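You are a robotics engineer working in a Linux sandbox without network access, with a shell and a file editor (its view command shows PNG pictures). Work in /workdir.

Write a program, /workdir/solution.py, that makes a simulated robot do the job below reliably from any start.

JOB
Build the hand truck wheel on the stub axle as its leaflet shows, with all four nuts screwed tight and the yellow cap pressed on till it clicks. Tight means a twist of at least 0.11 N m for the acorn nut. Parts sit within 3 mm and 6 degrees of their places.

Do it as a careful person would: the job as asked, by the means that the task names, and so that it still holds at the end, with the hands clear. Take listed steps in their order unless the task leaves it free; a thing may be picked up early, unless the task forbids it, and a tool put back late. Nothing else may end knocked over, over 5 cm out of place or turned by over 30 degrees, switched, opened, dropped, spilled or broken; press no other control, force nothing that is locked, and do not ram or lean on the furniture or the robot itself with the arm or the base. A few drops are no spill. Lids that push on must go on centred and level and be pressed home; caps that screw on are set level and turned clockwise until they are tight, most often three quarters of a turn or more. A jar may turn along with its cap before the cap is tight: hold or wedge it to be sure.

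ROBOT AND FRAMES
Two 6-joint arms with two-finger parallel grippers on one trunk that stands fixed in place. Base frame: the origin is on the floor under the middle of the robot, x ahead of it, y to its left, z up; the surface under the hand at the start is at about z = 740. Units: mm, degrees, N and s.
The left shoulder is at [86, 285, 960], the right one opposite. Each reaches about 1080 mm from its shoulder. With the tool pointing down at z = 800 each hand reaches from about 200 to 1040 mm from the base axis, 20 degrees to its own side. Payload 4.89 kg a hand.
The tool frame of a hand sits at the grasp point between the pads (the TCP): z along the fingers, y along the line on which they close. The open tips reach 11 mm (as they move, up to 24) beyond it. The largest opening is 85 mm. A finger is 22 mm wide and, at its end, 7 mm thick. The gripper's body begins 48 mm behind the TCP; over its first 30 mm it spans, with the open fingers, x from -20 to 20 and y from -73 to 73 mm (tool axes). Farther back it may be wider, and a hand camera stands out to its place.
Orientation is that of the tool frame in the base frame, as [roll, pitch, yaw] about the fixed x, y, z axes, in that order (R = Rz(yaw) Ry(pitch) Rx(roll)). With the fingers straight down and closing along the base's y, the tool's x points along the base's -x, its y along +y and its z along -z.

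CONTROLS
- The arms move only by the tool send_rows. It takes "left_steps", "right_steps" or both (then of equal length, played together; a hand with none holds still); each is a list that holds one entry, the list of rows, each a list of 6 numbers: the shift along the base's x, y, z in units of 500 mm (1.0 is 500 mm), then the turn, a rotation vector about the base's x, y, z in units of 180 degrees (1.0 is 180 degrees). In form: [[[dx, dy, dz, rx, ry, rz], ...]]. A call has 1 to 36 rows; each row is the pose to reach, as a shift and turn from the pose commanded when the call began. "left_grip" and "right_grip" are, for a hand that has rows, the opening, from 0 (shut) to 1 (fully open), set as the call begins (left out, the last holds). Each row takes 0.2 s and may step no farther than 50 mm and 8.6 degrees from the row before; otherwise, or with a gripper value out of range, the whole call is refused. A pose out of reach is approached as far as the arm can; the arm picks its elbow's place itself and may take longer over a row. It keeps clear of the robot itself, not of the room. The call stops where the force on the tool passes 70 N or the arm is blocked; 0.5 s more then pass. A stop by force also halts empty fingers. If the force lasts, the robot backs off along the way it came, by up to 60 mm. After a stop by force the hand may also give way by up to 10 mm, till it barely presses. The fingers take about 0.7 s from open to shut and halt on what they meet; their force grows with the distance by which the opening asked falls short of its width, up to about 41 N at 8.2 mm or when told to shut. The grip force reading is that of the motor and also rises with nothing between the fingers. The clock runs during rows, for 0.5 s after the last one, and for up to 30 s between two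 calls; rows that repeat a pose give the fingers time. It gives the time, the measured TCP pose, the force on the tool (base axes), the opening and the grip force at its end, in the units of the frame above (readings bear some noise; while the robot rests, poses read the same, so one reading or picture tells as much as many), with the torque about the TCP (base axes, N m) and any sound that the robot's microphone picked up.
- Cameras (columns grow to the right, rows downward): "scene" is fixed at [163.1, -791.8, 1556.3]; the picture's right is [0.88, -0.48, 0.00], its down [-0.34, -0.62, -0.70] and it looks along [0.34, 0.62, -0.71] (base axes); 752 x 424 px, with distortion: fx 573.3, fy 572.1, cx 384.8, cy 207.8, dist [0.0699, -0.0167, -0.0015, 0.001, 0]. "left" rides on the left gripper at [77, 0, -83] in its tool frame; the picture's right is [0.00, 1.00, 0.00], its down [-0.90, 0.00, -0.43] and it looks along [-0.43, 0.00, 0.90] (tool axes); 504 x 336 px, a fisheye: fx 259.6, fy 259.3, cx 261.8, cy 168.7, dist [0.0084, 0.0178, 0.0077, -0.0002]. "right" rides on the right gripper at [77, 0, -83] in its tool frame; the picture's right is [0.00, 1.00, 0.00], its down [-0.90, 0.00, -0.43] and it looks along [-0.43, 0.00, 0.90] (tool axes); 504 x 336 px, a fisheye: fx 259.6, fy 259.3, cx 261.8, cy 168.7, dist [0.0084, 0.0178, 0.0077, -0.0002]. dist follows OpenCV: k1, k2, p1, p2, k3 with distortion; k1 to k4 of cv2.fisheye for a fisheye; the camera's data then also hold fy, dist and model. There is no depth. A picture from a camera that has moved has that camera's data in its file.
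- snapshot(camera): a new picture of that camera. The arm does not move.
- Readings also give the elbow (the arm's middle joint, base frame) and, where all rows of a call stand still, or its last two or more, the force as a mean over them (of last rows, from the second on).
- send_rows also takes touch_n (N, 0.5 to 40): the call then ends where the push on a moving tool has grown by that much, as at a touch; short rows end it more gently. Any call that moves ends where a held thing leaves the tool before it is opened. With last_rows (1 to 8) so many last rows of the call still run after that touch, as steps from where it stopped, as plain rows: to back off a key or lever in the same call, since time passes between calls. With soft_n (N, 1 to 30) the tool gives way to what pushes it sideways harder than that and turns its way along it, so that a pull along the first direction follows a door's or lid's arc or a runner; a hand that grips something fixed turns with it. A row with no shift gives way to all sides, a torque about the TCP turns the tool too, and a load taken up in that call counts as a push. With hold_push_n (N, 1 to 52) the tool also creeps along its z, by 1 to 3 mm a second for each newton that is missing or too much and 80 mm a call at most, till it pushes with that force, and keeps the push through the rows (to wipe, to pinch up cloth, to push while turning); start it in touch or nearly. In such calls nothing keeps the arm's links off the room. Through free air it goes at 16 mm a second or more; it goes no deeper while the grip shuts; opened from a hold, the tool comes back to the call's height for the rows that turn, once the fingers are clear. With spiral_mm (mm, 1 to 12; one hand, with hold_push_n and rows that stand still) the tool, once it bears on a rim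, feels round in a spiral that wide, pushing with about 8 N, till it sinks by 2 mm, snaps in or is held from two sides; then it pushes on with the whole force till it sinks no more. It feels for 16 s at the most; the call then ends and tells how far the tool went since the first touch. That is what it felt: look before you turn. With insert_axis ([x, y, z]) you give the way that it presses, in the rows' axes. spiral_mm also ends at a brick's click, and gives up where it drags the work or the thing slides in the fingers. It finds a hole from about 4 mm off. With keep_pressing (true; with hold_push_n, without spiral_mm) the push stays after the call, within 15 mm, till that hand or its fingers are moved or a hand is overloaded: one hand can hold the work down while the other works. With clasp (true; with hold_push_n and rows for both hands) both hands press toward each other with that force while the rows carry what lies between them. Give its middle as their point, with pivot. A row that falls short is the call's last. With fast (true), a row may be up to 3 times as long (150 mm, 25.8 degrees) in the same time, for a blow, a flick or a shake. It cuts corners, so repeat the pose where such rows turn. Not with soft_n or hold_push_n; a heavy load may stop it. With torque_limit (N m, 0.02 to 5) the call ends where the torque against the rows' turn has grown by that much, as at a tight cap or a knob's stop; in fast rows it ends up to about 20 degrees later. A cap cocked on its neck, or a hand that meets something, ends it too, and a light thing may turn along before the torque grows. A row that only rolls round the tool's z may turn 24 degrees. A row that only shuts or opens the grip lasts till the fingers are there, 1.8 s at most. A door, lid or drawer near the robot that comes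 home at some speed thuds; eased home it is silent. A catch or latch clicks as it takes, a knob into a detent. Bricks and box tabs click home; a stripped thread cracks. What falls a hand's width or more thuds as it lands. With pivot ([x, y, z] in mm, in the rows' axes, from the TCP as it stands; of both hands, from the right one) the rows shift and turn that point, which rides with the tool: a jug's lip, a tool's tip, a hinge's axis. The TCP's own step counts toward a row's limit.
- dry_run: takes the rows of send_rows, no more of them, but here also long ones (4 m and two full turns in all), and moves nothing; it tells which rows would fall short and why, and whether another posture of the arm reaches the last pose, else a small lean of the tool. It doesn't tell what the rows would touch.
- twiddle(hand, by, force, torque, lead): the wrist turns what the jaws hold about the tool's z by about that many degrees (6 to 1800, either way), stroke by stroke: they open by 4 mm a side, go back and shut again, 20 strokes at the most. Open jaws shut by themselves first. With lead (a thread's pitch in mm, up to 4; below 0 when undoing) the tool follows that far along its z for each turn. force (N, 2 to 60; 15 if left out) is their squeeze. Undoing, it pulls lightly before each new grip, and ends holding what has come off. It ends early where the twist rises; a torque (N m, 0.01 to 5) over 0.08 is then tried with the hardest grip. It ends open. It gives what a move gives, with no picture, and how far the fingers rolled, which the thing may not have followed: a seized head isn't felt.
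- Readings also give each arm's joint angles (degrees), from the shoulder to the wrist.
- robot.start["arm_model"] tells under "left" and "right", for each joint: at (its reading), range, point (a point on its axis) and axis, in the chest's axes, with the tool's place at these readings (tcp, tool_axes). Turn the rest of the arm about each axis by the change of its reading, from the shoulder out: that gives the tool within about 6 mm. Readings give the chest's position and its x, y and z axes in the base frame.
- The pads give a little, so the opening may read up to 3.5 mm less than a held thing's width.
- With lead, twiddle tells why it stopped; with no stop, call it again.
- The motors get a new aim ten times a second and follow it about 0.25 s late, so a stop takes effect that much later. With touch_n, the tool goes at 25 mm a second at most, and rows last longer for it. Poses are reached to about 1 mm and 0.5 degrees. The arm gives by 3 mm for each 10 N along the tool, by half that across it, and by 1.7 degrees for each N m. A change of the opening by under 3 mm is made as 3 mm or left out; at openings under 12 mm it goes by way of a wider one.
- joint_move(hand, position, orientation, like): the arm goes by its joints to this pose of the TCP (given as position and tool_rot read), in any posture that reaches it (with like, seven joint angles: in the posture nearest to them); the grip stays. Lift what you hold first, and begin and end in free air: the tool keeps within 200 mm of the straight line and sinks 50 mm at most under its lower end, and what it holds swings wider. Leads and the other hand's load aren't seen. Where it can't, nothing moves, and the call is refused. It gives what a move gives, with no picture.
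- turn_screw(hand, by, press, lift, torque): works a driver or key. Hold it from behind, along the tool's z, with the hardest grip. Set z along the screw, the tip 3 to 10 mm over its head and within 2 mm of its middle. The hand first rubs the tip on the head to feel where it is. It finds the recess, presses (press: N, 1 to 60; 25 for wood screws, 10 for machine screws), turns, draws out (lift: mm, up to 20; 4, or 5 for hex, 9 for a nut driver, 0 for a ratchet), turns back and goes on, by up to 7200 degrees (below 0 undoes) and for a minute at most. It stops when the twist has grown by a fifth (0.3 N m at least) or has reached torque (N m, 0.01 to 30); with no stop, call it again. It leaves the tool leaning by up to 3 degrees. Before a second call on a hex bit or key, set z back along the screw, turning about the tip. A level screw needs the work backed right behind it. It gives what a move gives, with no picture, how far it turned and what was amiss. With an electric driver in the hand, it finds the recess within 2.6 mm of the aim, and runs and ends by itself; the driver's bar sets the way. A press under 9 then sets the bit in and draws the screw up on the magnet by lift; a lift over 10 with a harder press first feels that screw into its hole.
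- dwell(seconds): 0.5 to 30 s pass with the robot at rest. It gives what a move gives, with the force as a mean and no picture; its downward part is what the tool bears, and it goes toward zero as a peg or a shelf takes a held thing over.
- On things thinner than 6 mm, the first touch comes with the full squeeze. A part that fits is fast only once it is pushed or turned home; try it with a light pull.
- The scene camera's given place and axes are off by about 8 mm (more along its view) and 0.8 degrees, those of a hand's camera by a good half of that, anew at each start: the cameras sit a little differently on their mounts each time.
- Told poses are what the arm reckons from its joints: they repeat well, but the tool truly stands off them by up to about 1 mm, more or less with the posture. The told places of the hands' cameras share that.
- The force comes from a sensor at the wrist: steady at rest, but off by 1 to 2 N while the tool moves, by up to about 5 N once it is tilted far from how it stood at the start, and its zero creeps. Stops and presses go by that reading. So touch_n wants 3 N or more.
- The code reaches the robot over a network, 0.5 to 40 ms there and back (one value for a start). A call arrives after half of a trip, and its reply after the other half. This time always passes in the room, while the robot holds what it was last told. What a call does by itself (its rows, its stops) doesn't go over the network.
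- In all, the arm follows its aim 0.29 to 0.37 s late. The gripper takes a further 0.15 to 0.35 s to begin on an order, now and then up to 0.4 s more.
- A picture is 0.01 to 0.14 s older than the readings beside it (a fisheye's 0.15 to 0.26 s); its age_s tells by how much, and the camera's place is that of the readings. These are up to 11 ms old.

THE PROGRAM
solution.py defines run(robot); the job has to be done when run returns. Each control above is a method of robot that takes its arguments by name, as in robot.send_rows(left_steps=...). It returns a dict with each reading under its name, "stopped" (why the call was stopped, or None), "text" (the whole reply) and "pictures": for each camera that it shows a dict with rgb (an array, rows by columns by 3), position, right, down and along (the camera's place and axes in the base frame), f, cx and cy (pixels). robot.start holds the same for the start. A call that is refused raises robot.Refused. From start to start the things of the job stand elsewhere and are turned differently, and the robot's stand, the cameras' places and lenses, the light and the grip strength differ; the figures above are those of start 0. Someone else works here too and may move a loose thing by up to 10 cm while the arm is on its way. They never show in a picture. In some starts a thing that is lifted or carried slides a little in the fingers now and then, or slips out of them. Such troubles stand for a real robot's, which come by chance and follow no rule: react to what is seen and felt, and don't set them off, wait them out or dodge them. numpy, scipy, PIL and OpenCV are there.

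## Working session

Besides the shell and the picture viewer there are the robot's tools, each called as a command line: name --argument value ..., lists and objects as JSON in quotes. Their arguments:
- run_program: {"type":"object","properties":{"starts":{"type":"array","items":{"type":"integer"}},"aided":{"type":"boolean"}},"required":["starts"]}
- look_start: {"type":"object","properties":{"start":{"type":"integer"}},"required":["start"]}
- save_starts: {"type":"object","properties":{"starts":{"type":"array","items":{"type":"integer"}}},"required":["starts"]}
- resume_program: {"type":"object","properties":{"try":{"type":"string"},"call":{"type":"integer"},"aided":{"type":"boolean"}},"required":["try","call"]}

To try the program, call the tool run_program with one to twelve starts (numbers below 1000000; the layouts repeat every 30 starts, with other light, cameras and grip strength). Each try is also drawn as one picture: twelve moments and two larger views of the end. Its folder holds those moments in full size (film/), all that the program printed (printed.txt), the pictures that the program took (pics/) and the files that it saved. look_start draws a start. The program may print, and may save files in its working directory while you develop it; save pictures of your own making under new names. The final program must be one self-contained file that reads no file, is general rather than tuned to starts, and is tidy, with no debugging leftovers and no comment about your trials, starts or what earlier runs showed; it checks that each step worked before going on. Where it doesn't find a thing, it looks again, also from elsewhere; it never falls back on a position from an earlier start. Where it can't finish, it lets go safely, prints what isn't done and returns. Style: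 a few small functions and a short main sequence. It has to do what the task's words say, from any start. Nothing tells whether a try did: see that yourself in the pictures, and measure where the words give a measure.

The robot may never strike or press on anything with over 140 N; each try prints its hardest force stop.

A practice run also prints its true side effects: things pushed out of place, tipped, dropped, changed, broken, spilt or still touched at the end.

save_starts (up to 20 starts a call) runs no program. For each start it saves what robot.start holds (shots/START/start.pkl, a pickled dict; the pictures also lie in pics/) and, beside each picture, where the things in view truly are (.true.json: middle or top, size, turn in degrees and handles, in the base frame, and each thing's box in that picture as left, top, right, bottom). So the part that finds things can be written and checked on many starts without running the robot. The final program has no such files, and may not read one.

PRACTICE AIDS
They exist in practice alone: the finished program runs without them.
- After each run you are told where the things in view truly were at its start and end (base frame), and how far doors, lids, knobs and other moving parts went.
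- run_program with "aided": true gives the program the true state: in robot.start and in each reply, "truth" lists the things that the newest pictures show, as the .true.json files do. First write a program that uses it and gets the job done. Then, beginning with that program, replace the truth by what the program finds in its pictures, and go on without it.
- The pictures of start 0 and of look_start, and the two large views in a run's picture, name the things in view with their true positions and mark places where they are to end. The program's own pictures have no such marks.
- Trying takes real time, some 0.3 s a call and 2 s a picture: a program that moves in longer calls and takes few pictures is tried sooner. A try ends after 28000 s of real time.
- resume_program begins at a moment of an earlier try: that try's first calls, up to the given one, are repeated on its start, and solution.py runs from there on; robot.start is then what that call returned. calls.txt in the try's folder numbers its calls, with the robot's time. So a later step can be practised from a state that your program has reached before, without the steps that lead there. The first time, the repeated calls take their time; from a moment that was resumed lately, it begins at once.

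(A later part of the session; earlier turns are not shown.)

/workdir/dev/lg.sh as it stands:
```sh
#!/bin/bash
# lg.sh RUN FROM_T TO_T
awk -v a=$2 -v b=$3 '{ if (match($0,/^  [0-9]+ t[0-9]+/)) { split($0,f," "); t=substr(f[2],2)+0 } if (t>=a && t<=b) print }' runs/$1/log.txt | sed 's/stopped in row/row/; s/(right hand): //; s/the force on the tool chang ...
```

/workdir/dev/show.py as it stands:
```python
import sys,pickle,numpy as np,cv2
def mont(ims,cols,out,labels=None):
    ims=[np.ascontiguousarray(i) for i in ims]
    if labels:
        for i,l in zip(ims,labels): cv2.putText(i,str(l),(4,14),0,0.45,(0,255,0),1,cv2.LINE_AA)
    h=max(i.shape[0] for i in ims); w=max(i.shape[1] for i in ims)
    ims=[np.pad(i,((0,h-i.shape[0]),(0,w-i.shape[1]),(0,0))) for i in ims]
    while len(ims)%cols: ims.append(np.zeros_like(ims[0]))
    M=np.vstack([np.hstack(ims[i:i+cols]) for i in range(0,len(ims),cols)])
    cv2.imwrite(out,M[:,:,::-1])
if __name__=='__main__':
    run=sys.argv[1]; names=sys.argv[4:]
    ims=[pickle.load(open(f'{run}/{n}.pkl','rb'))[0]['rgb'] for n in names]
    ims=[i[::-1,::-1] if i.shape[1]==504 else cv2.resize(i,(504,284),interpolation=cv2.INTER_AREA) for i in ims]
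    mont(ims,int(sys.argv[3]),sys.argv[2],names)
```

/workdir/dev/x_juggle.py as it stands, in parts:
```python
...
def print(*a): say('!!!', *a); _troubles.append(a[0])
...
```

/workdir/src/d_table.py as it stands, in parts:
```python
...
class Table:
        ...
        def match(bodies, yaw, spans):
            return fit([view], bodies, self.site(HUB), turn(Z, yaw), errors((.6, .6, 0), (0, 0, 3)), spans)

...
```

```bash
cd /workdir; bash dev/lg.sh 028_start112 205 320 230 | cut -c1-260 | head -70; tail -15 out/exam2.txt
```

```text
  168 t206 r take.grip 1 {'grip': 0} p[ 710.4 -303.   771.9] F[0.2 0.5 1.4] Tz0.03 gap22.1 q[-2, 39, 96, 135, 90, -137]   
  170 t210 r go.travel 16  p[664.7  -0.4 884.6] F[ 0.4  0.2 -0.3] Tz0.03 gap22.1 q[24, 39, 76, 115, 90, -156]   
 FIT aim #171 moved [-0.52 -0.73 -1.03] turned [ 0.65 -2.25 -0.01] len 0 sharp 0 sleeve c[663.74  -1.24 863.94] tilt 2.5 yaw -179.9 dir 18 | err [-1.26 -1.24 -1.06] true tilt 0 yaw 150.0
  172 t211 r mount.aim 1  p[666.3   0.1 885.6] F[0.  0.6 0.3] Tz0.01 gap22.1 q[24, 40, 73, 111, 89, -156]   
  173 t214 r sink.lower 14 {'touch_n': 7} p[666.4   0.1 843.4] F[-2.3 -1.   4.6] Tz0.04 gap21.2 q[24, 43, 76, 116, 89, -156]   
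  174 t216 r mount.grip 1 {'grip': 32} p[666.3   0.1 843.6] F[-0.2  0.2  0.9] Tz0.03 gap31.5 q[24, 43, 76, 116, 89, -156]   
  176 t217 r go.travel 1  p[665.9  -0.2 867.9] F[0.  0.2 0. ] Tz0.01 gap31.5 q[24, 41, 74, 113, 89, -156]   
  177 t218 r go.travel 5 {'fast': True, 'grip': 85} p[665.3   0.1 868.5] F[0.5 0.6 0.2] Tz0.02 gap84.8 q[24, 40, 76, 116, 90, -156]   
 FIT match #178 moved [ 0.44 -0.33  0.  ] turned [ 0.    0.   -0.05] len 337 sharp 1.78 (([665.27,  -1.02, 773.  ]), (0.2), ([666.0, 0.0, 799.0], 0.0))
 WHEEL #178 True [665.27  -1.02 740.  ] yaw 0.2 ([666.0, 0.0, 799.0], 0.0)
 FIT is_on #178 moved [-0.27 -0.06  0.35] turned [ 0.16 -1.57 -0.01] len 266 sharp 2.00 sleeve c[664.23  -0.78 796.34] tilt 1.6 yaw 0.1 dir 6 | err [-0.77 -0.78  0.34] true tilt 0 yaw 163.0
==== mount (Step(kind='bearing', seat=68, entry=98, ledge=79, drive=0.0, stud=None),) call 178 t218 tire[483. 241.]0.95 rim[ 439. -313.]0.73 nut[699. 293.]0.91 nut[729. 423.]0.89 nut[809. 281.]0.79 nut[873. 325.]0.78 nut[1031.  51
EXAMINE bearing [ 693.52 -399.16  751.  ] 0.66 for bearing
  180 t222 r go.travel 13 {'fast': True, 'grip': 85} p[ 693.5 -399.5  828.4] F[0.3 0.3 0.7] Tz0.03 gap84.8 q[-10, 31, 99, 130, 90, -55]   
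  182 t224 r look_at.spin 4  p[ 693.6 -399.1  828.4] F[0.3 0.3 0.6] Tz0.03 gap84.8 q[-10, 31, 99, 130, 90, -145]   
 MEASURE #183 merit 111.7 clarity 2.45 bearing c[ 692.07 -398.87  745.52] tilt 0.0 yaw -0.2 dir -180 | err [-0.93  0.13  0.52] true tilt 0 yaw 48.0
 FIT recognise #183 moved [-0.    0.01  0.  ] turned [ 0.  0. -0.] len 1494 sharp 2.45 bearing c[ 692.07 -398.86  745.5 ] tilt 0.0 yaw -0.2 dir -180 | err [-0.93  0.14  0.5 ] true tilt 0 yaw 48.0
TAKE bearing [ 692.07 -398.86  745.5 ] aside=False
  185 t227 r go.travel 5 {'fast': True, 'grip': 54} p[ 692.2 -398.7  791.4] F[0.2 0.6 0.4] Tz0.02 gap54.0 q[-10, 34, 100, 135, 90, -145]   
  186 t229 r take.lower 7 {'touch_n': 6} p[ 692.6 -398.7  766.8] F[0.4 0.5 0.4] Tz0.04 gap54.0 q[-10, 37, 101, 138, 90, -145]   
  187 t231 r take.grip 1 {'grip': 0} p[ 692.6 -398.6  766.8] F[0.5 0.4 0.5] Tz0.03 gap34.4 q[-10, 37, 101, 138, 90, -145]   
  189 t235 r go.travel 18  p[664.7  -0.5 880.2] F[ 0.4  0.2 -0.5] Tz0.01 gap34.4 q[24, 39, 76, 115, 90, -156]   
 FIT aim #190 moved [-1.47 -0.7  -0.43] turned [ 0.44  0.55 -0.  ] len 0 sharp 0 bearing c[663.35  -1.32 858.32] tilt 0.4 yaw -179.9 dir 146 | err [-1.65 -1.32 -0.68] true tilt 1 yaw 94.0
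  191 t236 r mount.aim 1  p[666.1   0.1 879.9] F[ 0.9  0.7 -0.3] Tz-0.01 gap34.4 q[24, 39, 76, 116, 91, -156]   
  192 t239 r sink.lower 13 {'touch_n': 7} p[665.   -0.  842.5] F[-2.6  0.6 -0.5] Tz0.01 gap34.4 q[24, 42, 78, 120, 91, -156] row 13 TOUCH  
  193 t240 r mount.grip 1 {'grip': 44} p[666.4   0.5 843.6] F[-0.2  0.5  0.6] Tz0.01 gap44.7 q[24, 42, 77, 119, 91, -156]   
  195 t241 r go.travel 1  p[666.1  -0.1 876.8] F[-0.2  0.7  0.6] Tz0.0 gap44.7 q[24, 40, 76, 116, 91, -156]   
  196 t243 r go.travel 5 {'fast': True, 'grip': 85} p[665.    0.  877.2] F[0.6 0.1 0.3] Tz0.0 gap84.8 q[24, 40, 76, 116, 90, -156]   
 FIT match #197 moved [ 0.2  -0.16  0.  ] turned [0.   0.   0.08] len 318 sharp 1.80 (([665.03,  -0.85, 773.  ]), (0.2), ([666.0, 0.0, 799.0], 0.0))
 WHEEL #197 True [665.03  -0.85 740.  ] yaw 0.2 ([666.0, 0.0, 799.0], 0.0)
 FIT is_on #197 moved [-1.02 -0.29  8.16] turned [-0.03  3.21  0.  ] len 856 sharp 2.72 bearing c[664.12  -0.98 821.65] tilt 3.2 yaw 0.2 dir -180 | err [-0.88 -0.98  0.65] true tilt 5 yaw 94.0
!!! the bearing is not in its place
  199 t245 r go.travel 5 {'fast': True, 'grip': 85} p[665.   -0.8 876.1] F[0.2 0.5 0.1] Tz0.04 gap84.8 q[24, 40, 76, 116, 90, -156]   
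 FIT match #200 moved [ 0.08 -0.14  0.  ] turned [0.   0.   0.07] len 312 sharp 1.74 (([664.91,  -0.83, 773.  ]), (0.4), ([666.0, 0.0, 799.0], 0.0))
 WHEEL #200 True [664.91  -0.83 740.  ] yaw 0.4 ([666.0, 0.0, 799.0], 0.0)
 FIT is_on #200 moved [-1.25 -0.41  8.01] turned [-0.41  3.39 -0.02] len 864 sharp 2.75 bearing c[663.9   -1.06 821.5 ] tilt 3.4 yaw 0.4 dir -173 | err [-1.1  -1.06  0.5 ] true tilt 5 yaw 94.0
  202 t246 r go.travel 1  p[664.8  -0.8 883.1] F[0.2 0.2 0. ] Tz-0.01 gap84.8 q[24, 39, 76, 115, 90, -156]   
  203 t249 r go.travel 12 {'fast': True, 'grip': 85} p[664.4  -1.  929.5] F[0.2 0.2 0.1] Tz-0.01 gap84.8 q[24, 37, 73, 109, 90, -21]   
  205 t251 r look_at.spin 4  p[664.7  -0.9 929.7] F[0.3 0.5 0.3] Tz0.02 gap84.8 q[24, 37, 72, 109, 90, -111]   
EXAMINE bearing [665.83  -3.69 841.5 ] 0.36 for bearing
  208 t254 r go.travel 5 {'fast': True, 'grip': 85} p[666.   -3.3 919. ] F[0.4 0.7 0.6] Tz0.03 gap84.8 q[24, 37, 73, 110, 90, -111]   
  210 t255 r look_at.spin 4  p[665.9  -3.4 919.1] F[0.1 0.4 0.6] Tz0.03 gap84.8 q[24, 37, 73, 110, 90, -21]   
 MEASURE #211 merit 65.7 clarity 1.89 bearing c[664.44  -1.55 825.78] tilt 0.0 yaw 0.6 dir -180 | err [-0.56 -1.55  4.78] true tilt 5 yaw 94.0
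TAKE bearing [664.44  -1.55 825.78] aside=False
  213 t262 r go.travel 7 {'fast': True, 'grip': 54} p[664.8  -1.4 872.1] F[0.3 0.8 0.5] Tz0.02 gap54.8 q[24, 40, 76, 116, 90, 24]   
  214 t264 r take.lower 7 {'touch_n': 6} p[664.7  -1.3 847.3] F[1.1 0.5 0.6] Tz0.03 gap54.8 q[24, 41, 78, 119, 90, 24]   
  215 t266 r take.grip 1 {'grip': 0} p[664.7  -0.4 847.5] F[1.5 4.3 0.5] Tz0.1 gap15.5 q[24, 41, 78, 119, 90, 24]   
  216 t267 r take.grip 1 {'grip': 55} p[665.2  -1.4 847.4] F[0.  0.8 0.1] Tz0.03 gap54.4 q[24, 41, 78, 119, 90, 23]   
!!! the fingers missed the bearing
  218 t268 r go.travel 1  p[665.   -1.7 876.3] F[0.8 0.5 0.2] Tz-0.01 gap54.4 q[24, 40, 76, 116, 90, 23]   
  219 t270 r go.travel 5 {'fast': True, 'grip': 85} p[664.6  -0.7 876.2] F[ 0.3  0.7 -0.3] Tz0.01 gap85.3 q[24, 39, 76, 116, 90, 24]   
 FIT match #220 moved [ 0.84 -0.11  0.  ] turned [ 0.  0. -0.] len 310 sharp 2.36 (([665.67,  -0.8 , 773.  ]), (0.1), ([666.0, 0.0, 799.0], 0.0))
 WHEEL #220 True [665.67  -0.8  740.  ] yaw 0.1 ([666.0, 0.0, 799.0], 0.0)
 FIT is_on #220 moved [1.   0.09 2.34] turned [ 0.99 -3.4  -0.01] len 835 sharp 1.65 bearing c[665.5   -0.7  815.83] tilt 3.5 yaw 0.0 dir 16 | err [ 0.5  -0.7   2.83] true tilt 0 yaw 95.0
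EXAMINE bearing [679.83 -55.69 787.5 ] 0.36 for bearing
  222 t273 r go.travel 7 {'fast': True, 'grip': 85} p[679.7 -55.9 865.5] F[0.3 0.8 0.1] Tz0.02 gap85.3 q[20, 38, 80, 118, 90, -25]   
  224 t274 r look_at.spin 4  p[679.7 -55.9 865.3] F[0.  0.2 0.2] Tz0.03 gap85.3 q[20, 38, 80, 118, 90, -115]   
EXAMINE bearing [649.83 -55.69 787.5 ] 0.36 for bearing
  227 t278 r go.travel 5 {'fast': True, 'grip': 85} p[649.5 -55.6 865.2] F[ 0.9  0.6 -0.2] Tz0.01 gap85.3 q[21, 35, 86, 121, 90, -114]   
  229 t279 r look_at.spin 4  p[649.5 -55.6 865.1] F[0.3 0.3 0.5] Tz0.01 gap85.3 q[21, 35, 86, 121, 90, -24]   
 MEASURE #230 merit 9.3 clarity 0.77 bearing c[629.91 -55.83 755.92] tilt 8.0 yaw -50.5 dir 82 | err [-35.09 -55.83 -22.08] true tilt 0 yaw 129.0
EXAMINE bearing [664.44  -1.55 825.78] 0.00 for bearing
  232 t282 r go.travel 1  p[649.4 -55.7 878.4] F[ 0.1  0.2 -0.2] Tz0.01 gap85.3 q[21, 34, 85, 119, 90, -24]   
  233 t284 r go.travel 7 {'fast': True, 'grip': 85} p[664.7  -1.5 903.3] F[-0.5  0.2 -0.2] Tz0.01 gap85.3 q[24, 38, 74, 112, 90, 24]   
  235 t285 r look_at.spin 4  p[664.8  -1.7 903.2] F[0.9 0.7 0.3] Tz0.01 gap85.3 q[24, 38, 75, 113, 90, 114]   
 MEASURE #236 merit 21.2 clarity 1.16 bearing c[665.43   3.8  834.93] tilt 62.8 yaw 67.1 dir -113 | err [ 0.43  3.8  21.93] true tilt 0 yaw 95.0
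 MEASURE #236 merit 13.1 clarity 0.93 bearing c[649.3    2.62 857.66] tilt 95.4 yaw 2.4 dir -26 | err [-15.7    2.62  44.66] true tilt 0 yaw 95.0
TAKE bearing [665.43   3.8  834.93] aside=False
  238 t292 r go.travel 6 {'fast': True, 'grip': 54} p[668.7  10.5 882. ] F[0.5 0.7 0.3] Tz0.02 gap54.4 q[24, 40, 76, 116, 88, 137]   
  239 t294 r take.lower 8 {'touch_n': 6} p[668.6  10.1 854.8] F[0.7 0.4 0.3] Tz0.02 gap54.4 q[24, 41, 77, 120, 88, 137]   
none false 26_75:392 bearing@524,-201,774 -> bearing 528,-201,767 t72 | None
none false 26_76:192 bearing@554,-204,764 -> bearing 549,-196,761 t29 | None
hard pose 26_78:433 nut@673,-127,826 -> nut 672,-126,820 t180 | nut 677,-120,820 t139 r32
hard pose 26_80:431 nut@698,-13,828 -> nut 691,-11,827 t90 | nut 691,-10,824 t97 r48
hard pose 26_80:557 nut@669,6,838 -> nut 672,5,832 t0 | nut 670,5,829 t0 r55
none false 26_80:1268 nut@627,31,751 -> washer 653,41,821 t0 | None
none false 26_80:1427 nut@696,-26,850 -> nut 694,-25,848 t0 | None
hard miss 26_80:1810 nut@679,38,751 -> None | nut 680,30,752 t180 r81
hard miss 26_80:1857 nut@671,9,838 -> None | nut 680,30,752 t180 r81
none false 26_80:1867 nut@697,-27,850 -> nut 694,-25,848 t0 | None
[(('easy', 'miss'), 3), (('easy', 'ok'), 698), (('easy', 'pose'), 2), (('hard', 'miss'), 17), (('hard', 'ok'), 103), (('hard', 'pose'), 19), (('none', 'false'), 16), (('none', 'ok'), 418)] cpu 1.70

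real	45m12.587s
user	36m4.719s
sys	0m2.508s
```

```bash
cd /workdir && bash dev/lg.sh 028_start93 235 275 230 | grep -v travel | head -30; echo; bash dev/lg.sh 028_start93 535 625 230 | grep -v "travel\|spin" | head -60
```

```text
  176 t236 r take.lower 7 {'touch_n': 6} p[ 602.5 -324.1  772. ] F[0.1 0.3 0.2] Tz0.0 gap42.0 q[-4, 29, 115, 144, 90, -139]   
  177 t238 r take.grip 1 {'grip': 0} p[ 602.5 -324.1  772. ] F[0.1 0.6 0.4] Tz0.01 gap22.4 q[-4, 29, 115, 144, 90, -139]   
 FIT aim #180 moved [ 1.33 -0.02  1.24] turned [ 0.06 -0.06 -0.  ] len 0 sharp 0 sleeve c[ 566.05 -149.14  866.52] tilt 0.2 yaw 179.7 dir 155 | err [ 0.05 -0.14  1.52] true tilt 0 yaw -57.0
  181 t242 r mount.aim 1  p[ 563.6 -149.1  884.1] F[ 0.1 -0.2 -0.6] Tz0.03 gap22.4 q[15, 20, 107, 127, 90, -165]   
  182 t245 r sink.lower 14 {'touch_n': 7} p[ 563.7 -149.2  843. ] F[-0.8 -0.6  5.2] Tz0.0 gap22.4 q[15, 23, 109, 133, 90, -165]   
  183 t247 r mount.grip 1 {'grip': 32} p[ 563.6 -149.2  843.1] F[0.2 0.  0.2] Tz0.0 gap32.3 q[15, 23, 109, 133, 90, -165]   
 FIT match #187 moved [0.63 0.1  0.  ] turned [ 0.    0.   -0.06] len 329 sharp 1.67 (([ 565.48, -149.05,  773.  ]), (0.2), ([566.0, -149.0, 799.0], 0.0))
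 WHEEL #187 True [ 565.48 -149.05  740.  ] yaw 0.2 ([566.0, -149.0, 799.0], 0.0)
 FIT is_on #187 moved [-0.67 -0.23 -0.07] turned [-0.8 -0.3 -0. ] len 274 sharp 2.04 sleeve c[ 564.11 -149.21  795.93] tilt 0.9 yaw 0.2 dir -69 | err [-0.89 -0.21 -0.07] true tilt 0 yaw -71.0
==== mount (Step(kind='bearing', seat=68, entry=98, ledge=79, drive=0.0, stud=None),) call 187 t250 cap[ 355. -175.]1.00 rim[ 561. -545.]0.94 tire[509. 141.]0.93 nut[581. 299.]0.92 nut[569. 343.]0.91 nut[695. 139.]0.87 nut[673. 26
EXAMINE bearing [ 460.84 -363.15  751.  ] 0.70 for bearing
  191 t255 r look_at.spin 4  p[ 460.7 -363.2  828.2] F[0.  0.3 0.4] Tz0.0 gap85.1 q[-11, 6, 137, 143, 90, -146]   
 MEASURE #192 merit 102.0 clarity 2.33 bearing c[ 460.87 -363.84  745.21] tilt 0.0 yaw 0.8 dir -180 | err [-1.13  1.16  0.21] true tilt 0 yaw 61.0
 FIT recognise #192 moved [ 0.04 -0.09  0.  ] turned [0.   0.   0.02] len 1527 sharp 2.32 bearing c[ 460.91 -363.93  745.5 ] tilt 0.0 yaw 0.8 dir -180 | err [-1.09  1.07  0.5 ] true tilt 0 yaw 61.0
TAKE bearing [ 460.91 -363.93  745.5 ] aside=False
  195 t261 r take.lower 7 {'touch_n': 6} p[ 460.5 -364.2  766.9] F[0.1 0.5 0.5] Tz0.0 gap54.3 q[-11, 17, 139, 156, 90, -147]   
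  196 t262 r take.grip 1 {'grip': 0} p[ 460.5 -364.2  766.9] F[0.2 0.  0.3] Tz0.0 gap0.0 q[-11, 17, 139, 156, 90, -147]   
  197 t264 r take.grip 1 {'grip': 54} p[ 460.5 -364.2  766.9] F[0.2 0.5 0.5] Tz-0.01 gap54.3 q[-11, 17, 139, 156, 90, -147]   
!!! the fingers missed the bearing
 FIT match #201 moved [ 0.58 -0.24  0.  ] turned [0. 0. 0.] len 311 sharp 1.62 (([ 565.42, -149.39,  773.  ]), (0.3), ([566.0, -149.0, 799.0], 0.0))
 WHEEL #201 True [ 565.42 -149.39  740.  ] yaw 0.3 ([566.0, -149.0, 799.0], 0.0)
 FIT is_on #201 moved [0.58 0.29 4.29] turned [-0.03  1.51 -0.  ] len 874 sharp 1.33 bearing c[ 565.57 -148.86  817.79] tilt 1.5 yaw 0.3 dir -179 | err [ 0.57  1.14 39.79] true tilt 0 yaw 76.0
EXAMINE bearing [ 460.91 -363.93  745.5 ] 0.00 for bearing
  205 t274 r look_at.spin 4  p[ 461.  -364.6  822.7] F[-0.1  0.1  0.5] Tz0.0 gap85.1 q[-12, 7, 137, 144, 90, -102]   
EXAMINE bearing [ 424.91 -283.93  751.  ] 0.68 for bearing

 MEASURE #367 merit 14.9 clarity 1.18 nut c[653.36 151.52 751.96] tilt 0.0 yaw 25.0 dir -180 | err [-0.64  0.52 -0.04] true tilt 0 yaw -1.0
 MEASURE #367 merit 14.6 clarity 1.16 nut c[653.41 151.77 750.87] tilt 0.0 yaw -13.7 dir -180 | err [-0.59  0.77 -1.13] true tilt 0 yaw -1.0
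 FIT recognise #367 moved [0.17 0.05 0.  ] turned [ 0.    0.   -0.11] len 380 sharp 1.17 nut c[653.53 151.58 751.5 ] tilt 0.0 yaw 24.9 dir -180 | err [-0.47  0.58 -0.5 ] true tilt 0 yaw -1.0
TAKE nut [653.53 151.58 751.5 ] aside=False
  370 t549 r take.lower 7 {'touch_n': 6} p[653.8 151.9 766.9] F[-0.3  0.5  0.7] Tz0.0 gap32.3 q[35, 58, 58, 116, 90, -50]   
  371 t550 r take.grip 1 {'grip': 0} p[653.8 151.9 766.9] F[-0.4  0.6  0.7] Tz0.0 gap12.8 q[35, 58, 58, 116, 90, -50]   
 FIT aim #374 moved [-0.02  2.6  -4.73] turned [-2.93  0.02  0.  ] len 0 sharp 0 nut c[ 538.78 -172.61  859.56] tilt 3.0 yaw 90.1 dir -98 | err [-0.22  3.39 -4.44] true tilt 0 yaw 0.0
 FIT match #374 moved [-0.46  0.77  0.  ] turned [ 0.    0.   -0.06] len 208 sharp 2.11 (([ 564.38, -148.38,  773.  ]), (-3.3), ([565.0, -149.0, 799.0], 87.0))
 WHEEL #374 True [ 564.38 -148.38  740.  ] yaw -3.3 ([565.0, -149.0, 799.0], -3.0)
  375 t555 r mount.aim 1  p[ 536.  -177.9  884.3] F[-0.2  0.6  0. ] Tz-0.01 gap12.8 q[11, 14, 115, 130, 87, -76]   
  376 t559 r sink.lower 15 {'touch_n': 7} p[ 535.3 -178.1  851.4] F[0.1 0.8 1.4] Tz0.0 gap12.8 q[11, 18, 117, 135, 87, -76] row 14 TOUCH  
  377 t560 r screw_down.grip 1 {'grip': 21} p[ 535.3 -178.1  851.3] F[0.1 0.3 0.8] Tz0.0 gap21.1 q[11, 18, 117, 135, 87, -76]   
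  378 t561 r screw_down.screw_down 1  p[ 535.4 -174.   845.3] F[0.  0.5 0.6] Tz0.03 gap21.1 q[12, 18, 117, 136, 87, -75]   
  380 t564 r screw_down.grip 1 {'grip': 0} p[ 535.7 -174.3  844.6] F[-1.  -1.   0.9] Tz-0.01 gap7.7 q[12, 18, 117, 136, 87, -135]   
  381 t565 r mount.grip 1 {'grip': 22} p[ 536.  -174.1  844.8] F[-0.5  0.   0.2] Tz-0.01 gap22.0 q[12, 18, 117, 136, 87, -135]   
!!! the nut is not between the fingers
 FIT match #385 moved [0.4  0.35 0.  ] turned [0.   0.   0.12] len 114 sharp 1.79 (([ 565.24, -148.8 ,  773.  ]), (-3.3), ([565.0, -149.0, 799.0], 87.0))
 WHEEL #385 True [ 565.24 -148.8   740.  ] yaw -3.3 ([565.0, -149.0, 799.0], -3.0)
 FIT is_on #385 moved [-0.8  -0.98  2.82] turned [ 0.73  0.7  -0.02] len 200 sharp 1.13 nut c[ 536.22 -175.2   823.81] tilt 1.0 yaw -3.3 dir 134 | err [-14.78  14.8    0.81] true tilt 57 yaw 4.0
  388 t575 r grip_on_site.lower 7 {'touch_n': 6} p[ 536.8 -173.7  843.6] F[0.5 1.  0.6] Tz0.0 gap25.3 q[13, 19, 115, 134, 90, 16]   
  389 t576 r grip_on_site.grip 1 {'grip': 0} p[ 536.7 -174.   843.5] F[ 0.1 -0.3  0.6] Tz0.0 gap7.7 q[13, 19, 115, 134, 90, 16]   
  390 t578 r grip_on_site.grip 1 {'grip': 25} p[ 536.7 -173.9  843.5] F[0.5 1.  0.6] Tz0.0 gap24.9 q[13, 19, 115, 134, 90, 16]   
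EXAMINE nut [ 557.01 -182.67  813.5 ] 0.88 for nut
 MEASURE #401 merit 12.6 clarity 1.05 washer c[ 547.06 -180.53  820.9 ] tilt 39.0 yaw -99.0 dir 72 | err [-17.94 -30.53  49.9 ] true tilt 0 yaw -93.0
 MEASURE #401 merit 8.5 clarity 0.84 washer c[ 558.31 -185.36  840.59] tilt 49.6 yaw -70.0 dir 110 | err [ -6.69 -35.36  69.59] true tilt 0 yaw -93.0
 MEASURE #401 merit 25.1 clarity 1.56 nut c[ 555.51 -183.23  819.08] tilt 94.3 yaw 59.3 dir 107 | err [-0.49  1.77  2.08] true tilt 90 yaw 14.0
 MEASURE #401 merit 18.0 clarity 1.31 nut c[ 563.8  -160.76  841.93] tilt 87.4 yaw -4.7 dir 88 | err [ 7.8  24.24 24.93] true tilt 90 yaw 14.0
 MEASURE #401 merit 25.5 clarity 1.58 nut c[ 555.58 -183.5   818.83] tilt 91.4 yaw 34.7 dir 106 | err [-0.42  1.5   1.83] true tilt 90 yaw 14.0
TAKE nut [ 555.58 -183.5   819.1 ] aside=False
  404 t596 r take.lower 8 {'touch_n': 6} p[ 554.6 -179.7  844.2] F[-0.2  0.8  2.7] Tz-0.03 gap31.7 q[18, 23, 111, 133, 105, -87] row 8 TOUCH   
  405 t597 r take.grip 1 {'grip': 0} p[ 554.7 -179.1  847.6] F[-0.6  0.2  7.7] Tz-0.02 gap8.4 q[18, 23, 111, 133, 105, -87]   
  406 t599 r take.grip 1 {'grip': 32} p[ 554.6 -179.3  847.2] F[0.3 1.7 0.7] Tz-0.03 gap31.9 q[18, 23, 111, 133, 105, -87]   
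!!! the fingers missed the nut
 FIT match #410 moved [0.5  1.13 0.  ] turned [0.   0.   0.26] len 137 sharp 2.25 (([ 565.34, -148.02,  773.  ]), (-2.7), ([565.0, -149.0, 799.0], 87.0))
 WHEEL #410 True [ 565.34 -148.02  740.  ] yaw -2.7 ([565.0, -149.0, 799.0], -3.0)
 FIT is_on #410 moved [ 0.49 -0.13 -7.53] turned [0.18 0.53 0.  ] len 186 sharp 1.18 nut c[ 537.82 -173.75  813.47] tilt 0.6 yaw -2.7 dir 161 | err [-20.18  12.25  -3.53] true tilt 95 yaw 13.0
EXAMINE nut [ 555.58 -183.5   819.1 ] 0.00 for nut
 MEASURE #415 merit 10.2 clarity 0.97 washer c[ 547.69 -178.7   819.92] tilt 55.5 yaw -111.4 dir 66 | err [-17.31 -28.7   48.92] true tilt 0 yaw -92.0
 MEASURE #415 merit 9.2 clarity 0.96 washer c[ 557.16 -177.66  840.64] tilt 82.5 yaw 110.3 dir -61 | err [ -7.84 -27.66  69.64] true tilt 0 yaw -92.0
 MEASURE #415 merit 30.8 clarity 1.73 nut c[ 557.79 -185.47  818.56] tilt 92.3 yaw 19.0 dir 102 | err [-0.21  0.53  1.56] true tilt 95 yaw 13.0
 MEASURE #415 merit 17.5 clarity 1.30 nut c[ 564.36 -161.02  843.24] tilt 87.9 yaw -2.5 dir 89 | err [ 6.36 24.98 26.24] true tilt 95 yaw 13.0
TAKE nut [ 557.79 -185.48  819.02] aside=False
  418 t615 r take.lower 8 {'touch_n': 6} p[ 557.9 -181.8  839.8] F[-0.1  1.4  2.6] Tz0.0 gap32.3 q[18, 24, 110, 132, 105, -84] row 8 TOUCH   
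  419 t616 r take.grip 1 {'grip': 0} p[ 557.5 -181.7  839.5] F[0.4 1.1 1.4] Tz0.0 gap15.2 q[18, 24, 110, 132, 105, -84]   
  422 t621 r let_go.lower 5 {'touch_n': 4} p[ 555.3 -370.4  769.7] F[0.  1.5 1.5] Tz0.02 gap15.2 q[-2, 27, 123, 150, 105, -93] row 5 TOUCH   
  423 t623 r let_go.grip 1 {'grip': 27} p[ 555.3 -370.4  769.7] F[0.2 0.9 0.8] Tz0.01 gap27.3 q[-3, 27, 123, 150, 105, -93]   
```

```bash
cd /workdir && cat > dev/t_aimstat.py <<'E'
import re,glob,sys,numpy as np
from collections import defaultdict
D=defaultdict(list)
for f in sorted(glob.glob('runs/02[0-24-9]_*/log.txt')+glob.glob('runs/03*/log.txt')):
    if len(sys.argv)>1 and not any(f[5:].startswith(p) for p in sys.argv[1:]): continue
    for l in open(f):
        m=re.match(r' FIT aim #(\d+) moved \[(.*?)\] turned \[(.*?)\] len 0 sharp 0 (\w+) .*err \[(.*?)\] true tilt (\d+)',l)
        if m:
            v=lambda s:np.array(s.split(),float)
            D[m[4]].append((f[5:-8],int(m[1]),v(m[2]),v(m[3]),v(m[5]),int(m[6])))
for k,L in D.items():
    e=np.array([x[4] for x in L]); mv=np.array([x[2] for x in L]); e0=e-mv
    h=np.hypot(*e[:,:2].T); h0=np.hypot(*e0[:,:2].T)
    print(k,len(L),'after xy p50/p90/p99',np.percentile(h,[50,90,99]).round(1),'before',np.percentile(h0,[50,90,99]).round(1),'z after',np.percentile(abs(e[:,2]),[50,90,99]).round(1),'before',np.percentile(abs(e0[:,2]),[50,90,99]).round(1))
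    for x,a,b in zip(L,h,h0):
        if k!='tire' and (a>2.6 or abs(x[4][2])>3.5 or b>3): print('   ',x[0],x[1],'moved',x[2],'turned',x[3],'err',x[4],'tilt',x[5])
E
python3 dev/t_aimstat.py | cut -c1-170
```

```text
collar 70 after xy p50/p90/p99 [0.7 1.3 1.5] before [0.7 1.2 1.5] z after [0.8 1.3 1.7] before [0.2 0.6 0.9]
washer 104 after xy p50/p90/p99 [0.8 1.6 2.5] before [0.8 1.5 2.2] z after [0.6 1.3 2.2] before [0.5 1.4 4.6]
    021_start30 93 moved [0.29 1.81 2.49] turned [-0.45  0.19  0.  ] err [-0.1   3.92 -2.16] tilt 2
bearing 136 after xy p50/p90/p99 [1.2 2.  2.5] before [0.7 1.5 2.5] z after [0.3 0.8 1.8] before [0.3 0.7 3.1]
    024_start72 307 moved [0.02 0.2  1.1 ] turned [ 1.7  -0.11 -0.01] err [0.94 8.22 1.53] tilt 1
hub 67 after xy p50/p90/p99 [0.9 1.7 2. ] before [0.7 1.4 2. ] z after [0.9 1.4 1.6] before [0.4 1.7 5. ]
sleeve 64 after xy p50/p90/p99 [0.7 1.4 1.9] before [0.8 1.4 2.1] z after [1.1 1.9 2.9] before [0.2 0.6 1.3]
tire 76 after xy p50/p90/p99 [1.  1.6 2.2] before [1.  1.9 3.3] z after [0.3 0.9 1.2] before [0.4 1.5 5.4]
rim 88 after xy p50/p90/p99 [0.9 1.6 2.3] before [0.9 1.4 2.1] z after [0.9 1.5 1.8] before [0.3 0.8 2.9]
nut 191 after xy p50/p90/p99 [0.9 1.8 2.8] before [0.8 1.8 2.7] z after [0.8 1.9 4.1] before [0.4 0.8 6.4]
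    021_start39 433 moved [-0.18 -0.99  0.62] turned [-2.24 -0.11  0.  ] err [-0.4   2.53  0.31] tilt 0
    021_start57 440 moved [-0.41 -1.92  2.97] turned [ 1.61 -0.18  0.  ] err [-0.84  1.18  2.27] tilt 3
    024_start71 664 moved [ 0.05  1.08 -0.7 ] turned [ 0.34 -0.01 -0.  ] err [0.39 2.17 3.9 ] tilt 1
    024_start77 269 moved [-0.43  1.69 -1.87] turned [-2.76 -0.21 -0.01] err [-0.82  2.62 -2.39] tilt 0
    025_start73 719 moved [-0.5  -1.94 -1.97] turned [-0.04 -0.14  0.  ] err [-0.5  -2.33  4.09] tilt 2
    026_start72 620 moved [ 0.27 -0.75 -5.08] turned [-0.8   0.21  0.  ] err [-0.06 -0.79  4.32] tilt 6
    026_start77 744 moved [-1.17  0.09 -2.15] turned [-0.15 -1.88  0.01] err [-2.89 -0.51 -1.51] tilt 0
    028_start93 374 moved [-0.02  2.6  -4.73] turned [-2.93  0.02  0.  ] err [-0.22  3.39 -4.44] tilt 0
cap 32 after xy p50/p90/p99 [0.7 1.1 1.4] before [0.8 1.4 1.5] z after [1.9 2.5 2.8] before [0.2 0.6 1.6]
```

```bash
cd /workdir && bash dev/lg.sh 028_start93 1160 1275 200 | grep -v "travel\|spin\|FIT match\|WHEEL\|FIT is_on" | grep -v "MEASURE.*clarity 0" | head -40; echo; bash dev/lg.sh 028_start114 95 125 200 | grep -v "travel\|spin\|FIT match\|WHEEL\|FIT is_on" | grep -v "MEASURE.*clarity 0"; echo;  bash dev/lg.sh 028_start91 108 150 200 | grep -v "travel\|spin\|FIT match\|WHEEL" | grep -v "MEASURE.*clarity 0"
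```

```text
 TWIST 1.000 idle -0.006
SCREWED 2179.560898357125
  719 t1162 r mount.grip 1 {'grip': 22} p[ 584.7 -180.4  844.4] F[-0.1  0.4 -0.1] Tz-0.01 gap22.4 q[11, 23, 110, 134, 91, -78]   
==== mount (Step(kind='washer', seat=79, entry=98, ledge=79, drive=0.0, stud=None),) call 719 t1162 nut[919. 381.]0.72 collar[ 917. -667.]0.67 collar[927. 367.]0.55 nut[ 907. -683.]0.54 collar[917.  6
EXAMINE nut [790.84  -1.15 751.  ] 0.62 for washer
 MEASURE #725 merit 9.8 clarity 1.03 washer c[789.69  -0.59 750.79] tilt 87.8 yaw 131.4 dir -86 | err [224.69 149.41 -20.21] true tilt 0 yaw -100.0
 FIT recognise #725 moved [-2.21 -0.66  0.  ] turned [-0.   -0.    1.23] len 352 sharp 1.44 washer c[787.45  -1.25 756.  ] tilt 90.0 yaw -174.4 dir -84 | err [222.45 148.75 -15.  ] true tilt 0 yaw -10
TAKE washer [787.45  -1.25 756.  ] aside=False
  729 t1175 r take.lower 8 {'touch_n': 6} p[785.2  19.5 766.8] F[0.8 1.6 0.2] Tz-0.06 gap42.9 q[28, 73, 30, 92, 113, 115]   
  730 t1177 r take.grip 1 {'grip': 0} p[785.3  19.5 766.9] F[0.9 1.8 0.1] Tz-0.06 gap0.0 q[28, 73, 30, 92, 113, 115]   
  731 t1178 r take.grip 1 {'grip': 43} p[785.3  19.4 766.9] F[1.1 2.  0.3] Tz-0.08 gap42.5 q[28, 73, 30, 92, 113, 115]   
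!!! the fingers missed the washer
EXAMINE nut [918.84 380.85 751.  ] 0.72 for washer
EXAMINE washer [787.45  -1.25 756.  ] 0.00 for washer
 MEASURE #749 merit 10.1 clarity 1.04 washer c[787.83  -0.83 755.87] tilt 87.8 yaw 33.0 dir -85 | err [222.83 149.17 -15.13] true tilt 0 yaw -100.0
 FIT recognise #749 moved [-1.77 -0.49  0.  ] turned [-0.    0.    1.49] len 341 sharp 1.36 washer c[786.02  -1.32 756.  ] tilt 90.0 yaw 6.5 dir -84 | err [221.02 148.68 -15.  ] true tilt 0 yaw -100.0
TAKE washer [786.02  -1.32 756.  ] aside=False
  752 t1209 r take.lower 8 {'touch_n': 6} p[783.4  19.5 766.7] F[0.8 1.2 0.6] Tz-0.05 gap43.1 q[29, 72, 31, 93, 113, 114]   
  753 t1211 r take.grip 1 {'grip': 0} p[783.4  19.5 766.8] F[1.2 1.1 0.9] Tz-0.07 gap0.0 q[29, 72, 31, 93, 113, 114]   
  754 t1213 r take.grip 1 {'grip': 43} p[783.4  19.5 766.8] F[1.4 1.3 0.7] Tz-0.08 gap43.6 q[29, 72, 31, 93, 113, 114]   
!!! the fingers missed the washer
EXAMINE nut [ 906.84 -683.15  751.  ] 0.54 for washer
EXAMINE washer [786.02  -1.32 756.  ] 0.00 for washer
 FIT recognise #768 moved [-2.21 -0.39  0.  ] turned [ 0.   -0.    1.66] len 342 sharp 1.27 washer c[783.48  -1.4  756.  ] tilt 90.0 yaw -175.0 dir -85 | err [218.48 148.6  -15.  ] true tilt 0 yaw -10
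TAKE washer [783.48  -1.4  756.  ] aside=False
  771 t1239 r take.lower 8 {'touch_n': 6} p[781.9  19.2 766.8] F[0.7 1.5 0.6] Tz-0.03 gap51.3 q[29, 72, 31, 92, 113, 116]   
  772 t1241 r take.grip 1 {'grip': 0} p[781.9  19.3 766.8] F[0.2 1.5 0.3] Tz0.0 gap0.0 q[29, 72, 31, 92, 113, 116]   
  773 t1243 r take.grip 1 {'grip': 51} p[781.9  19.3 766.8] F[0.4 1.5 0.4] Tz-0.01 gap51.9 q[29, 72, 31, 92, 113, 116]   
!!! the fingers missed the washer
EXAMINE washer [783.48  -1.4  756.  ] 0.00 for washer
EXAMINE collar [ 718.01 -309.67  751.  ] 0.49 for washer
 MEASURE #787 merit 47.1 clarity 1.94 washer c[ 729.28 -327.01  756.47] tilt 0.0 yaw -0.0 dir -180 | err [-0.72  0.99  1.47] true tilt 0 yaw -90.0
TAKE washer [ 729.28 -327.01  756.47] aside=False
  790 t1264 r take.lower 7 {'touch_n': 6} p[ 729.6 -327.1  775.7] F[ 0.2  0.6 -0.1] Tz0.03 gap51.3 q[-4, 40, 92, 133, 90, 102]   
  791 t1266 r take.grip 1 {'grip': 0} p[ 729.6 -327.1  775.7] F[0.1 0.3 0. ] Tz0.03 gap29.7 q[-4, 40, 92, 133, 90, 102]   
 FIT aim #794 moved [-0.07  0.79 -0.01] turned [-0.25 -0.2  -0.  ] len 0 sharp 0 washer c[ 565.21 -148.33  854.02] tilt 0.2 yaw -15.7 dir -12 | err [0.21 0.67 1.02] true tilt 1 yaw 7.0
  795 t1271 r mount.aim 1  p[ 564.8 -149.8  873.2] F[0.4 0.3 0. ] Tz0.0 gap29.7 q[15, 20, 108, 128, 90, 30]   
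  796 t1274 r sink.lower 11 {'touch_n': 7} p[ 564.6 -150.1  842.7] F[-0.5  0.6  3.6] Tz0.02 gap29.7 q[15, 23, 109, 133, 90, 30]   
  797 t1275 r mount.grip 1 {'grip': 41} p[ 564.8 -150.   841.6] F[0.4 0.6 0.3] Tz0.01 gap40.7 q[15, 23, 109, 133, 90, 30]   

==== mount (Step(kind='washer', seat=30, entry=98, ledge=0.0, drive=0.0, stud=None),) call 80 t95 rim[ 473. -648.]0.94 hub[ 523. -446.]0.93 tire[577.   4.]0.93 cap[ 677. -240.]0.97 nut[489. 218.]0.92 
EXAMINE washer [ 720.6  -446.35  751.  ] 0.84 for washer
 MEASURE #85 merit 33.5 clarity 1.77 washer c[ 721.22 -446.12  753.03] tilt 48.3 yaw -179.9 dir 0 | err [ 0.22 -0.12  0.03] true tilt 49 yaw -87.0
 MEASURE #85 merit 10.9 clarity 1.01 washer c[ 713.83 -447.21  767.79] tilt 61.3 yaw 173.4 dir -7 | err [-7.17 -1.21 14.79] true tilt 49 yaw -87.0
 FIT recognise #85 moved [0.02 0.01 0.  ] turned [-0.   -0.   -0.08] len 512 sharp 1.87 washer c[ 721.24 -446.11  752.95] tilt 48.3 yaw -180.0 dir 0 | err [ 0.24 -0.11 -0.05] true tilt 49 yaw -87.0
TAKE washer [ 721.24 -446.11  752.95] aside=False
  88 t107 r take.lower 7 {'touch_n': 6} p[ 711.9 -446.1  774.8] F[-0.8  0.   5.2] Tz0.02 gap43.2 q[-14, 37, 100, 140, 89, -14]   
  89 t109 r take.grip 1 {'grip': 0} p[ 712.8 -446.3  779.3] F[-1.9  1.4 14.5] Tz0.01 gap0.0 q[-14, 37, 100, 140, 89, -15]   
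  90 t111 r take.grip 1 {'grip': 43} p[ 712.6 -446.3  779.1] F[0.2 0.2 0.1] Tz0.0 gap43.7 q[-14, 37, 100, 141, 89, -15]   
!!! the fingers missed the washer
EXAMINE washer [ 730.6  -374.35  751.  ] 0.86 for washer
 MEASURE #99 merit 45.9 clarity 1.92 washer c[ 729.52 -378.18  756.12] tilt 0.0 yaw -0.0 dir -180 | err [-0.48 -0.18  1.12] true tilt 0 yaw -90.0
TAKE washer [ 729.52 -378.18  756.12] aside=False

 MEASURE #95 merit 86.2 clarity 2.60 washer c[ 775.77 -225.13  755.79] tilt 0.0 yaw 0.0 dir -180 | err [ 0.77 -0.13  0.79] true tilt 0 yaw -89.0
 MEASURE #95 merit 12.9 clarity 1.11 nut c[ 777.63 -236.41  747.84] tilt 93.2 yaw -91.2 dir -7 | err [  73.63 -261.41    0.84] true tilt 90 yaw 121.0
 MEASURE #95 merit 11.2 clarity 1.06 nut c[ 781.33 -210.42  743.27] tilt 95.3 yaw -92.0 dir -17 | err [  77.33 -235.42   -3.73] true tilt 90 yaw 121.0
TAKE washer [ 775.77 -225.13  755.79] aside=False
  98 t114 r take.lower 7 {'touch_n': 6} p[ 775.9 -225.3  774.8] F[0.  0.2 0.1] Tz0.0 gap51.2 q[5, 47, 79, 126, 90, -130]   
  99 t115 r take.grip 1 {'grip': 0} p[ 776.6 -224.9  777.1] F[0.8 1.  3.1] Tz-0.01 gap32.0 q[5, 47, 79, 126, 90, -130]   
 FIT aim #102 moved [-2.32 -0.49 -2.02] turned [ 0.15  0.27 -0.  ] len 0 sharp 0 washer c[613.45 -51.3  852.46] tilt 0.4 yaw 179.9 dir 157 | err [-1.55 -0.3  -1.54] true tilt 1 yaw -45.0
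  103 t120 r mount.aim 1  p[617.4 -50.5 877.8] F[-0.2 -0.2  0. ] Tz0.0 gap32.0 q[22, 31, 90, 122, 90, -158]   
  104 t122 r sink.lower 22 {'touch_n': 7} p[616.5 -49.9 854. ] F[ 0.  -0.2  0.9] Tz0.02 gap32.0 q[22, 33, 92, 125, 90, -158] row 10 TOUCH  
  105 t128 r mount.slip_on 1 {'hold_push_n': 10, 'spiral_mm': 4} p[616.2 -50.1 853.9] F[0.8 0.3 1.3] Tz0.01 gap32.0 q[22, 33, 92, 126, 90, -158] row 1 it sank and bears again, or is held from two  
!!! the washer does not go on
  108 t133 r let_go.lower 5 {'touch_n': 4} p[407.8 -25.5 768.9] F[-0.3 -0.1 -0.2] Tz0.0 gap32.0 q[34, 27, 120, 147, 90, -146] row 4 TOUCH   
  109 t134 r let_go.grip 1 {'grip': 46} p[407.7 -25.5 769.1] F[-0.1  0.1 -0.5] Tz0.01 gap46.8 q[34, 27, 120, 147, 90, -146]   
 FIT is_on #113 moved [ 0.86 -1.59 -4.31] turned [ 0.27  0.6  -0.  ] len 251 sharp 1.24 washer c[616.5  -52.41 767.19] tilt 0.7 yaw 0.0 dir 155 | err [211.5  -27.41  26.19] true tilt 0 yaw -45.0
EXAMINE nut [703.62  23.19 751.  ] 0.97 for washer
 MEASURE #118 merit 26.7 clarity 1.61 nut c[704.23  23.32 749.28] tilt 89.8 yaw 72.7 dir -149 | err [ 0.23 -1.68  2.28] true tilt 90 yaw 121.0
 FIT recognise #118 moved [-0.55  0.31  0.  ] turned [0.   0.   0.04] len 389 sharp 1.56 nut c[703.68  23.64 747.5 ] tilt 90.0 yaw 121.3 dir -149 | err [-0.32 -1.36  0.5 ] true tilt 90 yaw 121.0
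EXAMINE nut [753.62  63.19 751.  ] 0.95 for washer
 MEASURE #123 merit 29.2 clarity 1.63 nut c[755.45  61.21 748.96] tilt 89.2 yaw -15.7 dir -151 | err [ 0.45 -0.79  1.96] true tilt 90 yaw 119.0
 FIT recognise #123 moved [0.01 0.4  0.  ] turned [-0.    0.    0.21] len 422 sharp 1.63 nut c[755.44  61.65 747.5 ] tilt 90.0 yaw -60.9 dir -151 | err [ 0.44 -0.35  0.5 ] true tilt 90 yaw 119.0
EXAMINE washer [ 781.62 -292.81  751.  ] 0.90 for washer
```

```bash
cd /workdir && ls dev; cat dev/lib.py; sed -n 1,60p dev/t_exam.py
```

```text
base.py
build.py
cal1.py
collect_close.py
collect_survey.py
crop.py
ed.py
footer.py
geo.py
geo2.py
layouts.py
lg.sh
lib.py
meas.py
mkset.py
mont.py
motion.py
pm.py
show.py
slips.py
stat.py
sv.py
t_aim.py
t_aimstat.py
t_b.py
t_cal.py
t_col.py
t_exam.py
t_fit.py
t_grip.py
t_hyp.py
t_hyp2.py
t_hyp3.py
t_mask.py
t_meas.py
t_nut.py
t_on.py
t_plan.py
t_see.py
t_shape.py
t_slip.py
t_sv.py
t_tight.py
t_tire.py
t_tire2.py
t_tire3.py
t_twin.py
t_w.py
undist.py
x_drop.py
x_dry.py
x_flip.py
x_juggle.py
x_wheel.py
import glob,pickle,sys,time,re,os
for _f in sorted(glob.glob('/workdir/src/[a-y]_*.py')): exec(compile(open(_f).read(),_f,'exec'))
sys.path.insert(0,'/workdir/dev')
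from show import mont
np.set_printoptions(suppress=True,precision=2,linewidth=200)
def ld(f): return pickle.load(open(f,'rb'))
def overlay(v,bodies,foot,R,size=300,half=None):
    eye,_=v.camera(); P,_=contour(bodies,(eye-foot)@R); q=v.pixels(P@R.T+foot)
    c=(q.min(0)+q.max(0))/2; h=half or np.abs(q-c).max()*1.3; k=size/2/h
    A=np.array([[k,0,size/2-k*c[0]],[0,k,size/2-k*c[1]]])
    im=cv2.warpAffine(v.picture['rgb'],A,(size,size),flags=cv2.INTER_CUBIC)
    for w in q: cv2.circle(im,tuple(int(round(a)) for a in A@[*w,1]),1 if size>250 else 0,(0,255,0),-1)
    return im[::-1,::-1]
CAL=ld('/workdir/out/cal.pkl')
KIND={'collar':'collar','washer':'washer','bearing':'bearing','hub':'hub','sleeve':'sleeve','tire':'tire','plate':'rim','nut':'nut','cap':'cap'}
def truth_pose(t):
    k=KIND[t['name'].split()[-1]]; c=np.array(t['centre'],float)
    if t['tilt']<10: R=turn(Z,t['yaw'])
    elif k=='nut': R=turn(Z,t['yaw']+90)@turn(Y,-90)
    else: R=turn(Y,-t['tilt'])
    return c-R[:,2]*t['size'][2]/2,R
def pairs(kinds=None):
    for f in sorted(glob.glob('/workdir/runs/013_start*/*_a.pkl')):
        run='runs/'+f.split('/')[-2]; tag=f.split('/')[-1][:-6]; k=KIND[re.sub(r'\d','',tag)]
        if kinds and k not in kinds: continue
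        m=CAL[run,'left' if k=='nut' else 'right'].copy()
        (pa,ra),(pb,rb)=ld(f),ld(f[:-5]+'b.pkl')
        c=np.array(pb['position'])+150*np.array(pb['along'])
        ts=[t for t in rb['truth'] if KIND.get(t['name'].split()[-1])==k]
        t=min(ts,key=lambda t:np.linalg.norm(t['centre']-c))
        yield run,tag,k,[V(pa,m),V(pb,m)],t

CAMAX=Rotation.from_matrix(np.array([[0,1,0],[-.9,0,-.43],[-.43,0,.9]]).T).as_matrix()
def toolpose(p):
    A=np.column_stack([p[a] for a in ('right','down','along')]); R=Rotation.from_matrix(A@CAMAX.T).as_matrix()
    return np.array(p['position'])-R@[77,0,-83],R
def V(p,m,gap=85): return View(p,m,*toolpose(p),gap)
SHAPES={k:p.bodies for k,p in PARTS.items()}; SHAPES['stand']=STAND
from PIL import Image
def looks(run):
    Ls=ld(f'/workdir/runs/{run}/looks.pkl'); fs=sorted((f for f in glob.glob(f'/workdir/runs/{run}/pics/*.png') if not os.path.basename(f).startswith('000')),key=lambda f:int(os.path.basename(f).split('_')[0]))
    if len(fs)!=len(Ls): print('pics',len(fs),'looks',len(Ls))
    for L,f in zip(Ls,fs): L['file']=f
    return Ls
def view_of(run, L, mount=None):
    p=dict(L['picture']); p['rgb']=np.array(Image.open(L['file']).convert('RGB'))
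    v=View(p,(L['mount'] if mount is None else mount).copy(),*L['pose'],L['gap']); v.n=L['n']; return v
def mounts(run): 
    s=ld(f'/workdir/runs/{run}/states.pkl'); s=s[min(s)]; return dict(right=s['arms'][0][0],left=s['arms'][1][0]),s
# re-runs examine on the labelled set: t_exam.py [easy|hard|none] [every N] [-v] [RUN:N ..]
import sys; sys.path.insert(0,'/workdir/dev')
from lib import *
from multiprocessing import Pool
def table_of(c):
    s=c['state']; tb=Table(s['axle']); tb.wheel,tb.wheel_yaw,tb.leaflet,tb.rests,tb.mounted=s['wheel'],s['wheel_yaw'],[Post(*p) for p in s['leaflet']],[Post(*p) for p in s['rests']],STEPS[:s['done']]
    tb.things=[Thing(*t) for t in s['things']]
    if c['yaw']: tb.wheel,tb.wheel_yaw=c['yaw']
    return tb
def kind_of(t): return KIND.get(t['name'].split()[-1])
def loose(c,r=30):
    ax=c['state']['axle']; out=[]
    for t in c['truth']:
        d=apart(t['centre'],ax); k=kind_of(t); level=t['tilt']<3 or t['tilt']>177
        if k not in twins(c['kind']) or apart(t['centre'],c['at'])>r+PARTS[c['kind']].radius/3 or d<3 and level: continue
        hub=[h for h in c['truth'] if kind_of(h)=='hub']
        if k=='nut' and level and abs(d-38)<2 and hub and abs((heading(t['centre']-ax)-hub[0]['yaw'])%90-45)<4: continue
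        out.append(t)
    return out
def group(c):
    ts=loose(c,22)
    if not loose(c,45): return 'none'
    if not ts: return 'edge'
    return 'hard' if c['state']['done']>3 and apart(ts[0]['centre'],c['state']['axle'])<125 or ts[0]['centre'][2]>772 else 'easy'
class Stub(Cell):
    def __init__(s,tb,views): s.table,s.views,s.setbacks=tb,views,0
    def look_at(s,*a): return s.views
def one(c):
    cv2.setNumThreads(1)
    tb=table_of(c); th=Thing(c['kind'],c['at']); tb.things.append(th); t0=time.process_time()
    r=Stub(tb,[view_of(c['run'],L) for L in c['two']]).examine(th,c['kind']); dt=time.process_time()-t0
    ts=loose(c,45); t=min(ts,key=lambda t:np.linalg.norm(t['centre']-(r.at if r else c['at'])),default=None)
    if not r: res='ok' if not t else 'miss'
    elif not t or np.linalg.norm(r.at-t['centre'])>12: res='false'
    elif kind_of(t)!=r.kind: res='kind'
    else:
        a=tilt(r.pose[1]); good=abs(a-t['tilt'])<13 or PARTS[r.kind].two_sided and abs(180-a-t['tilt'])<13
        res='ok' if good and np.linalg.norm(r.at-t['centre'])<3 else 'pose'
    ax=c['state']['axle']; f=lambda p:'%d,%d,%d'%tuple(np.round(p))
    return group(c),res,dt,f"{c['run'][1:3]}_{c['run'][9:]}:{c['n']} {c['kind']}@{f(c['at'])} -> {r and f'{r.kind} {f(r.at)} t{tilt(r.pose[1]):.0f}'} | {t and f'{kind_of(t)} '+f(t['centre'])+' t%d r%d'%(t['tilt'],apart(t['centre'],ax))}"
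SET=ld('/workdir/out/examset.pkl')
def pick(name):
    run,n=name.split(':'); return next(c for c in SET if f"{c['run'][1:3]}_{c['run'][9:]}"==run and c['n']==int(n))
if __name__=='__main__':
    a=sys.argv[1:]; C=[pick(x) for x in a if ':' in x] or [c for c in SET if group(c) in a]
    if 'every' in a: C=C[::int(a[a.index('every')+1])]
    with Pool(2) as p: R=p.map(one,C,4)
    from collections import Counter
    for g,res,dt,s in R:
        if res!='ok' and '-q' not in a or '-v' in a: print(g,res,s)
    print(sorted(Counter(r[:2] for r in R).items()),'cpu %.2f'%np.mean([r[2] for r in R]))
```

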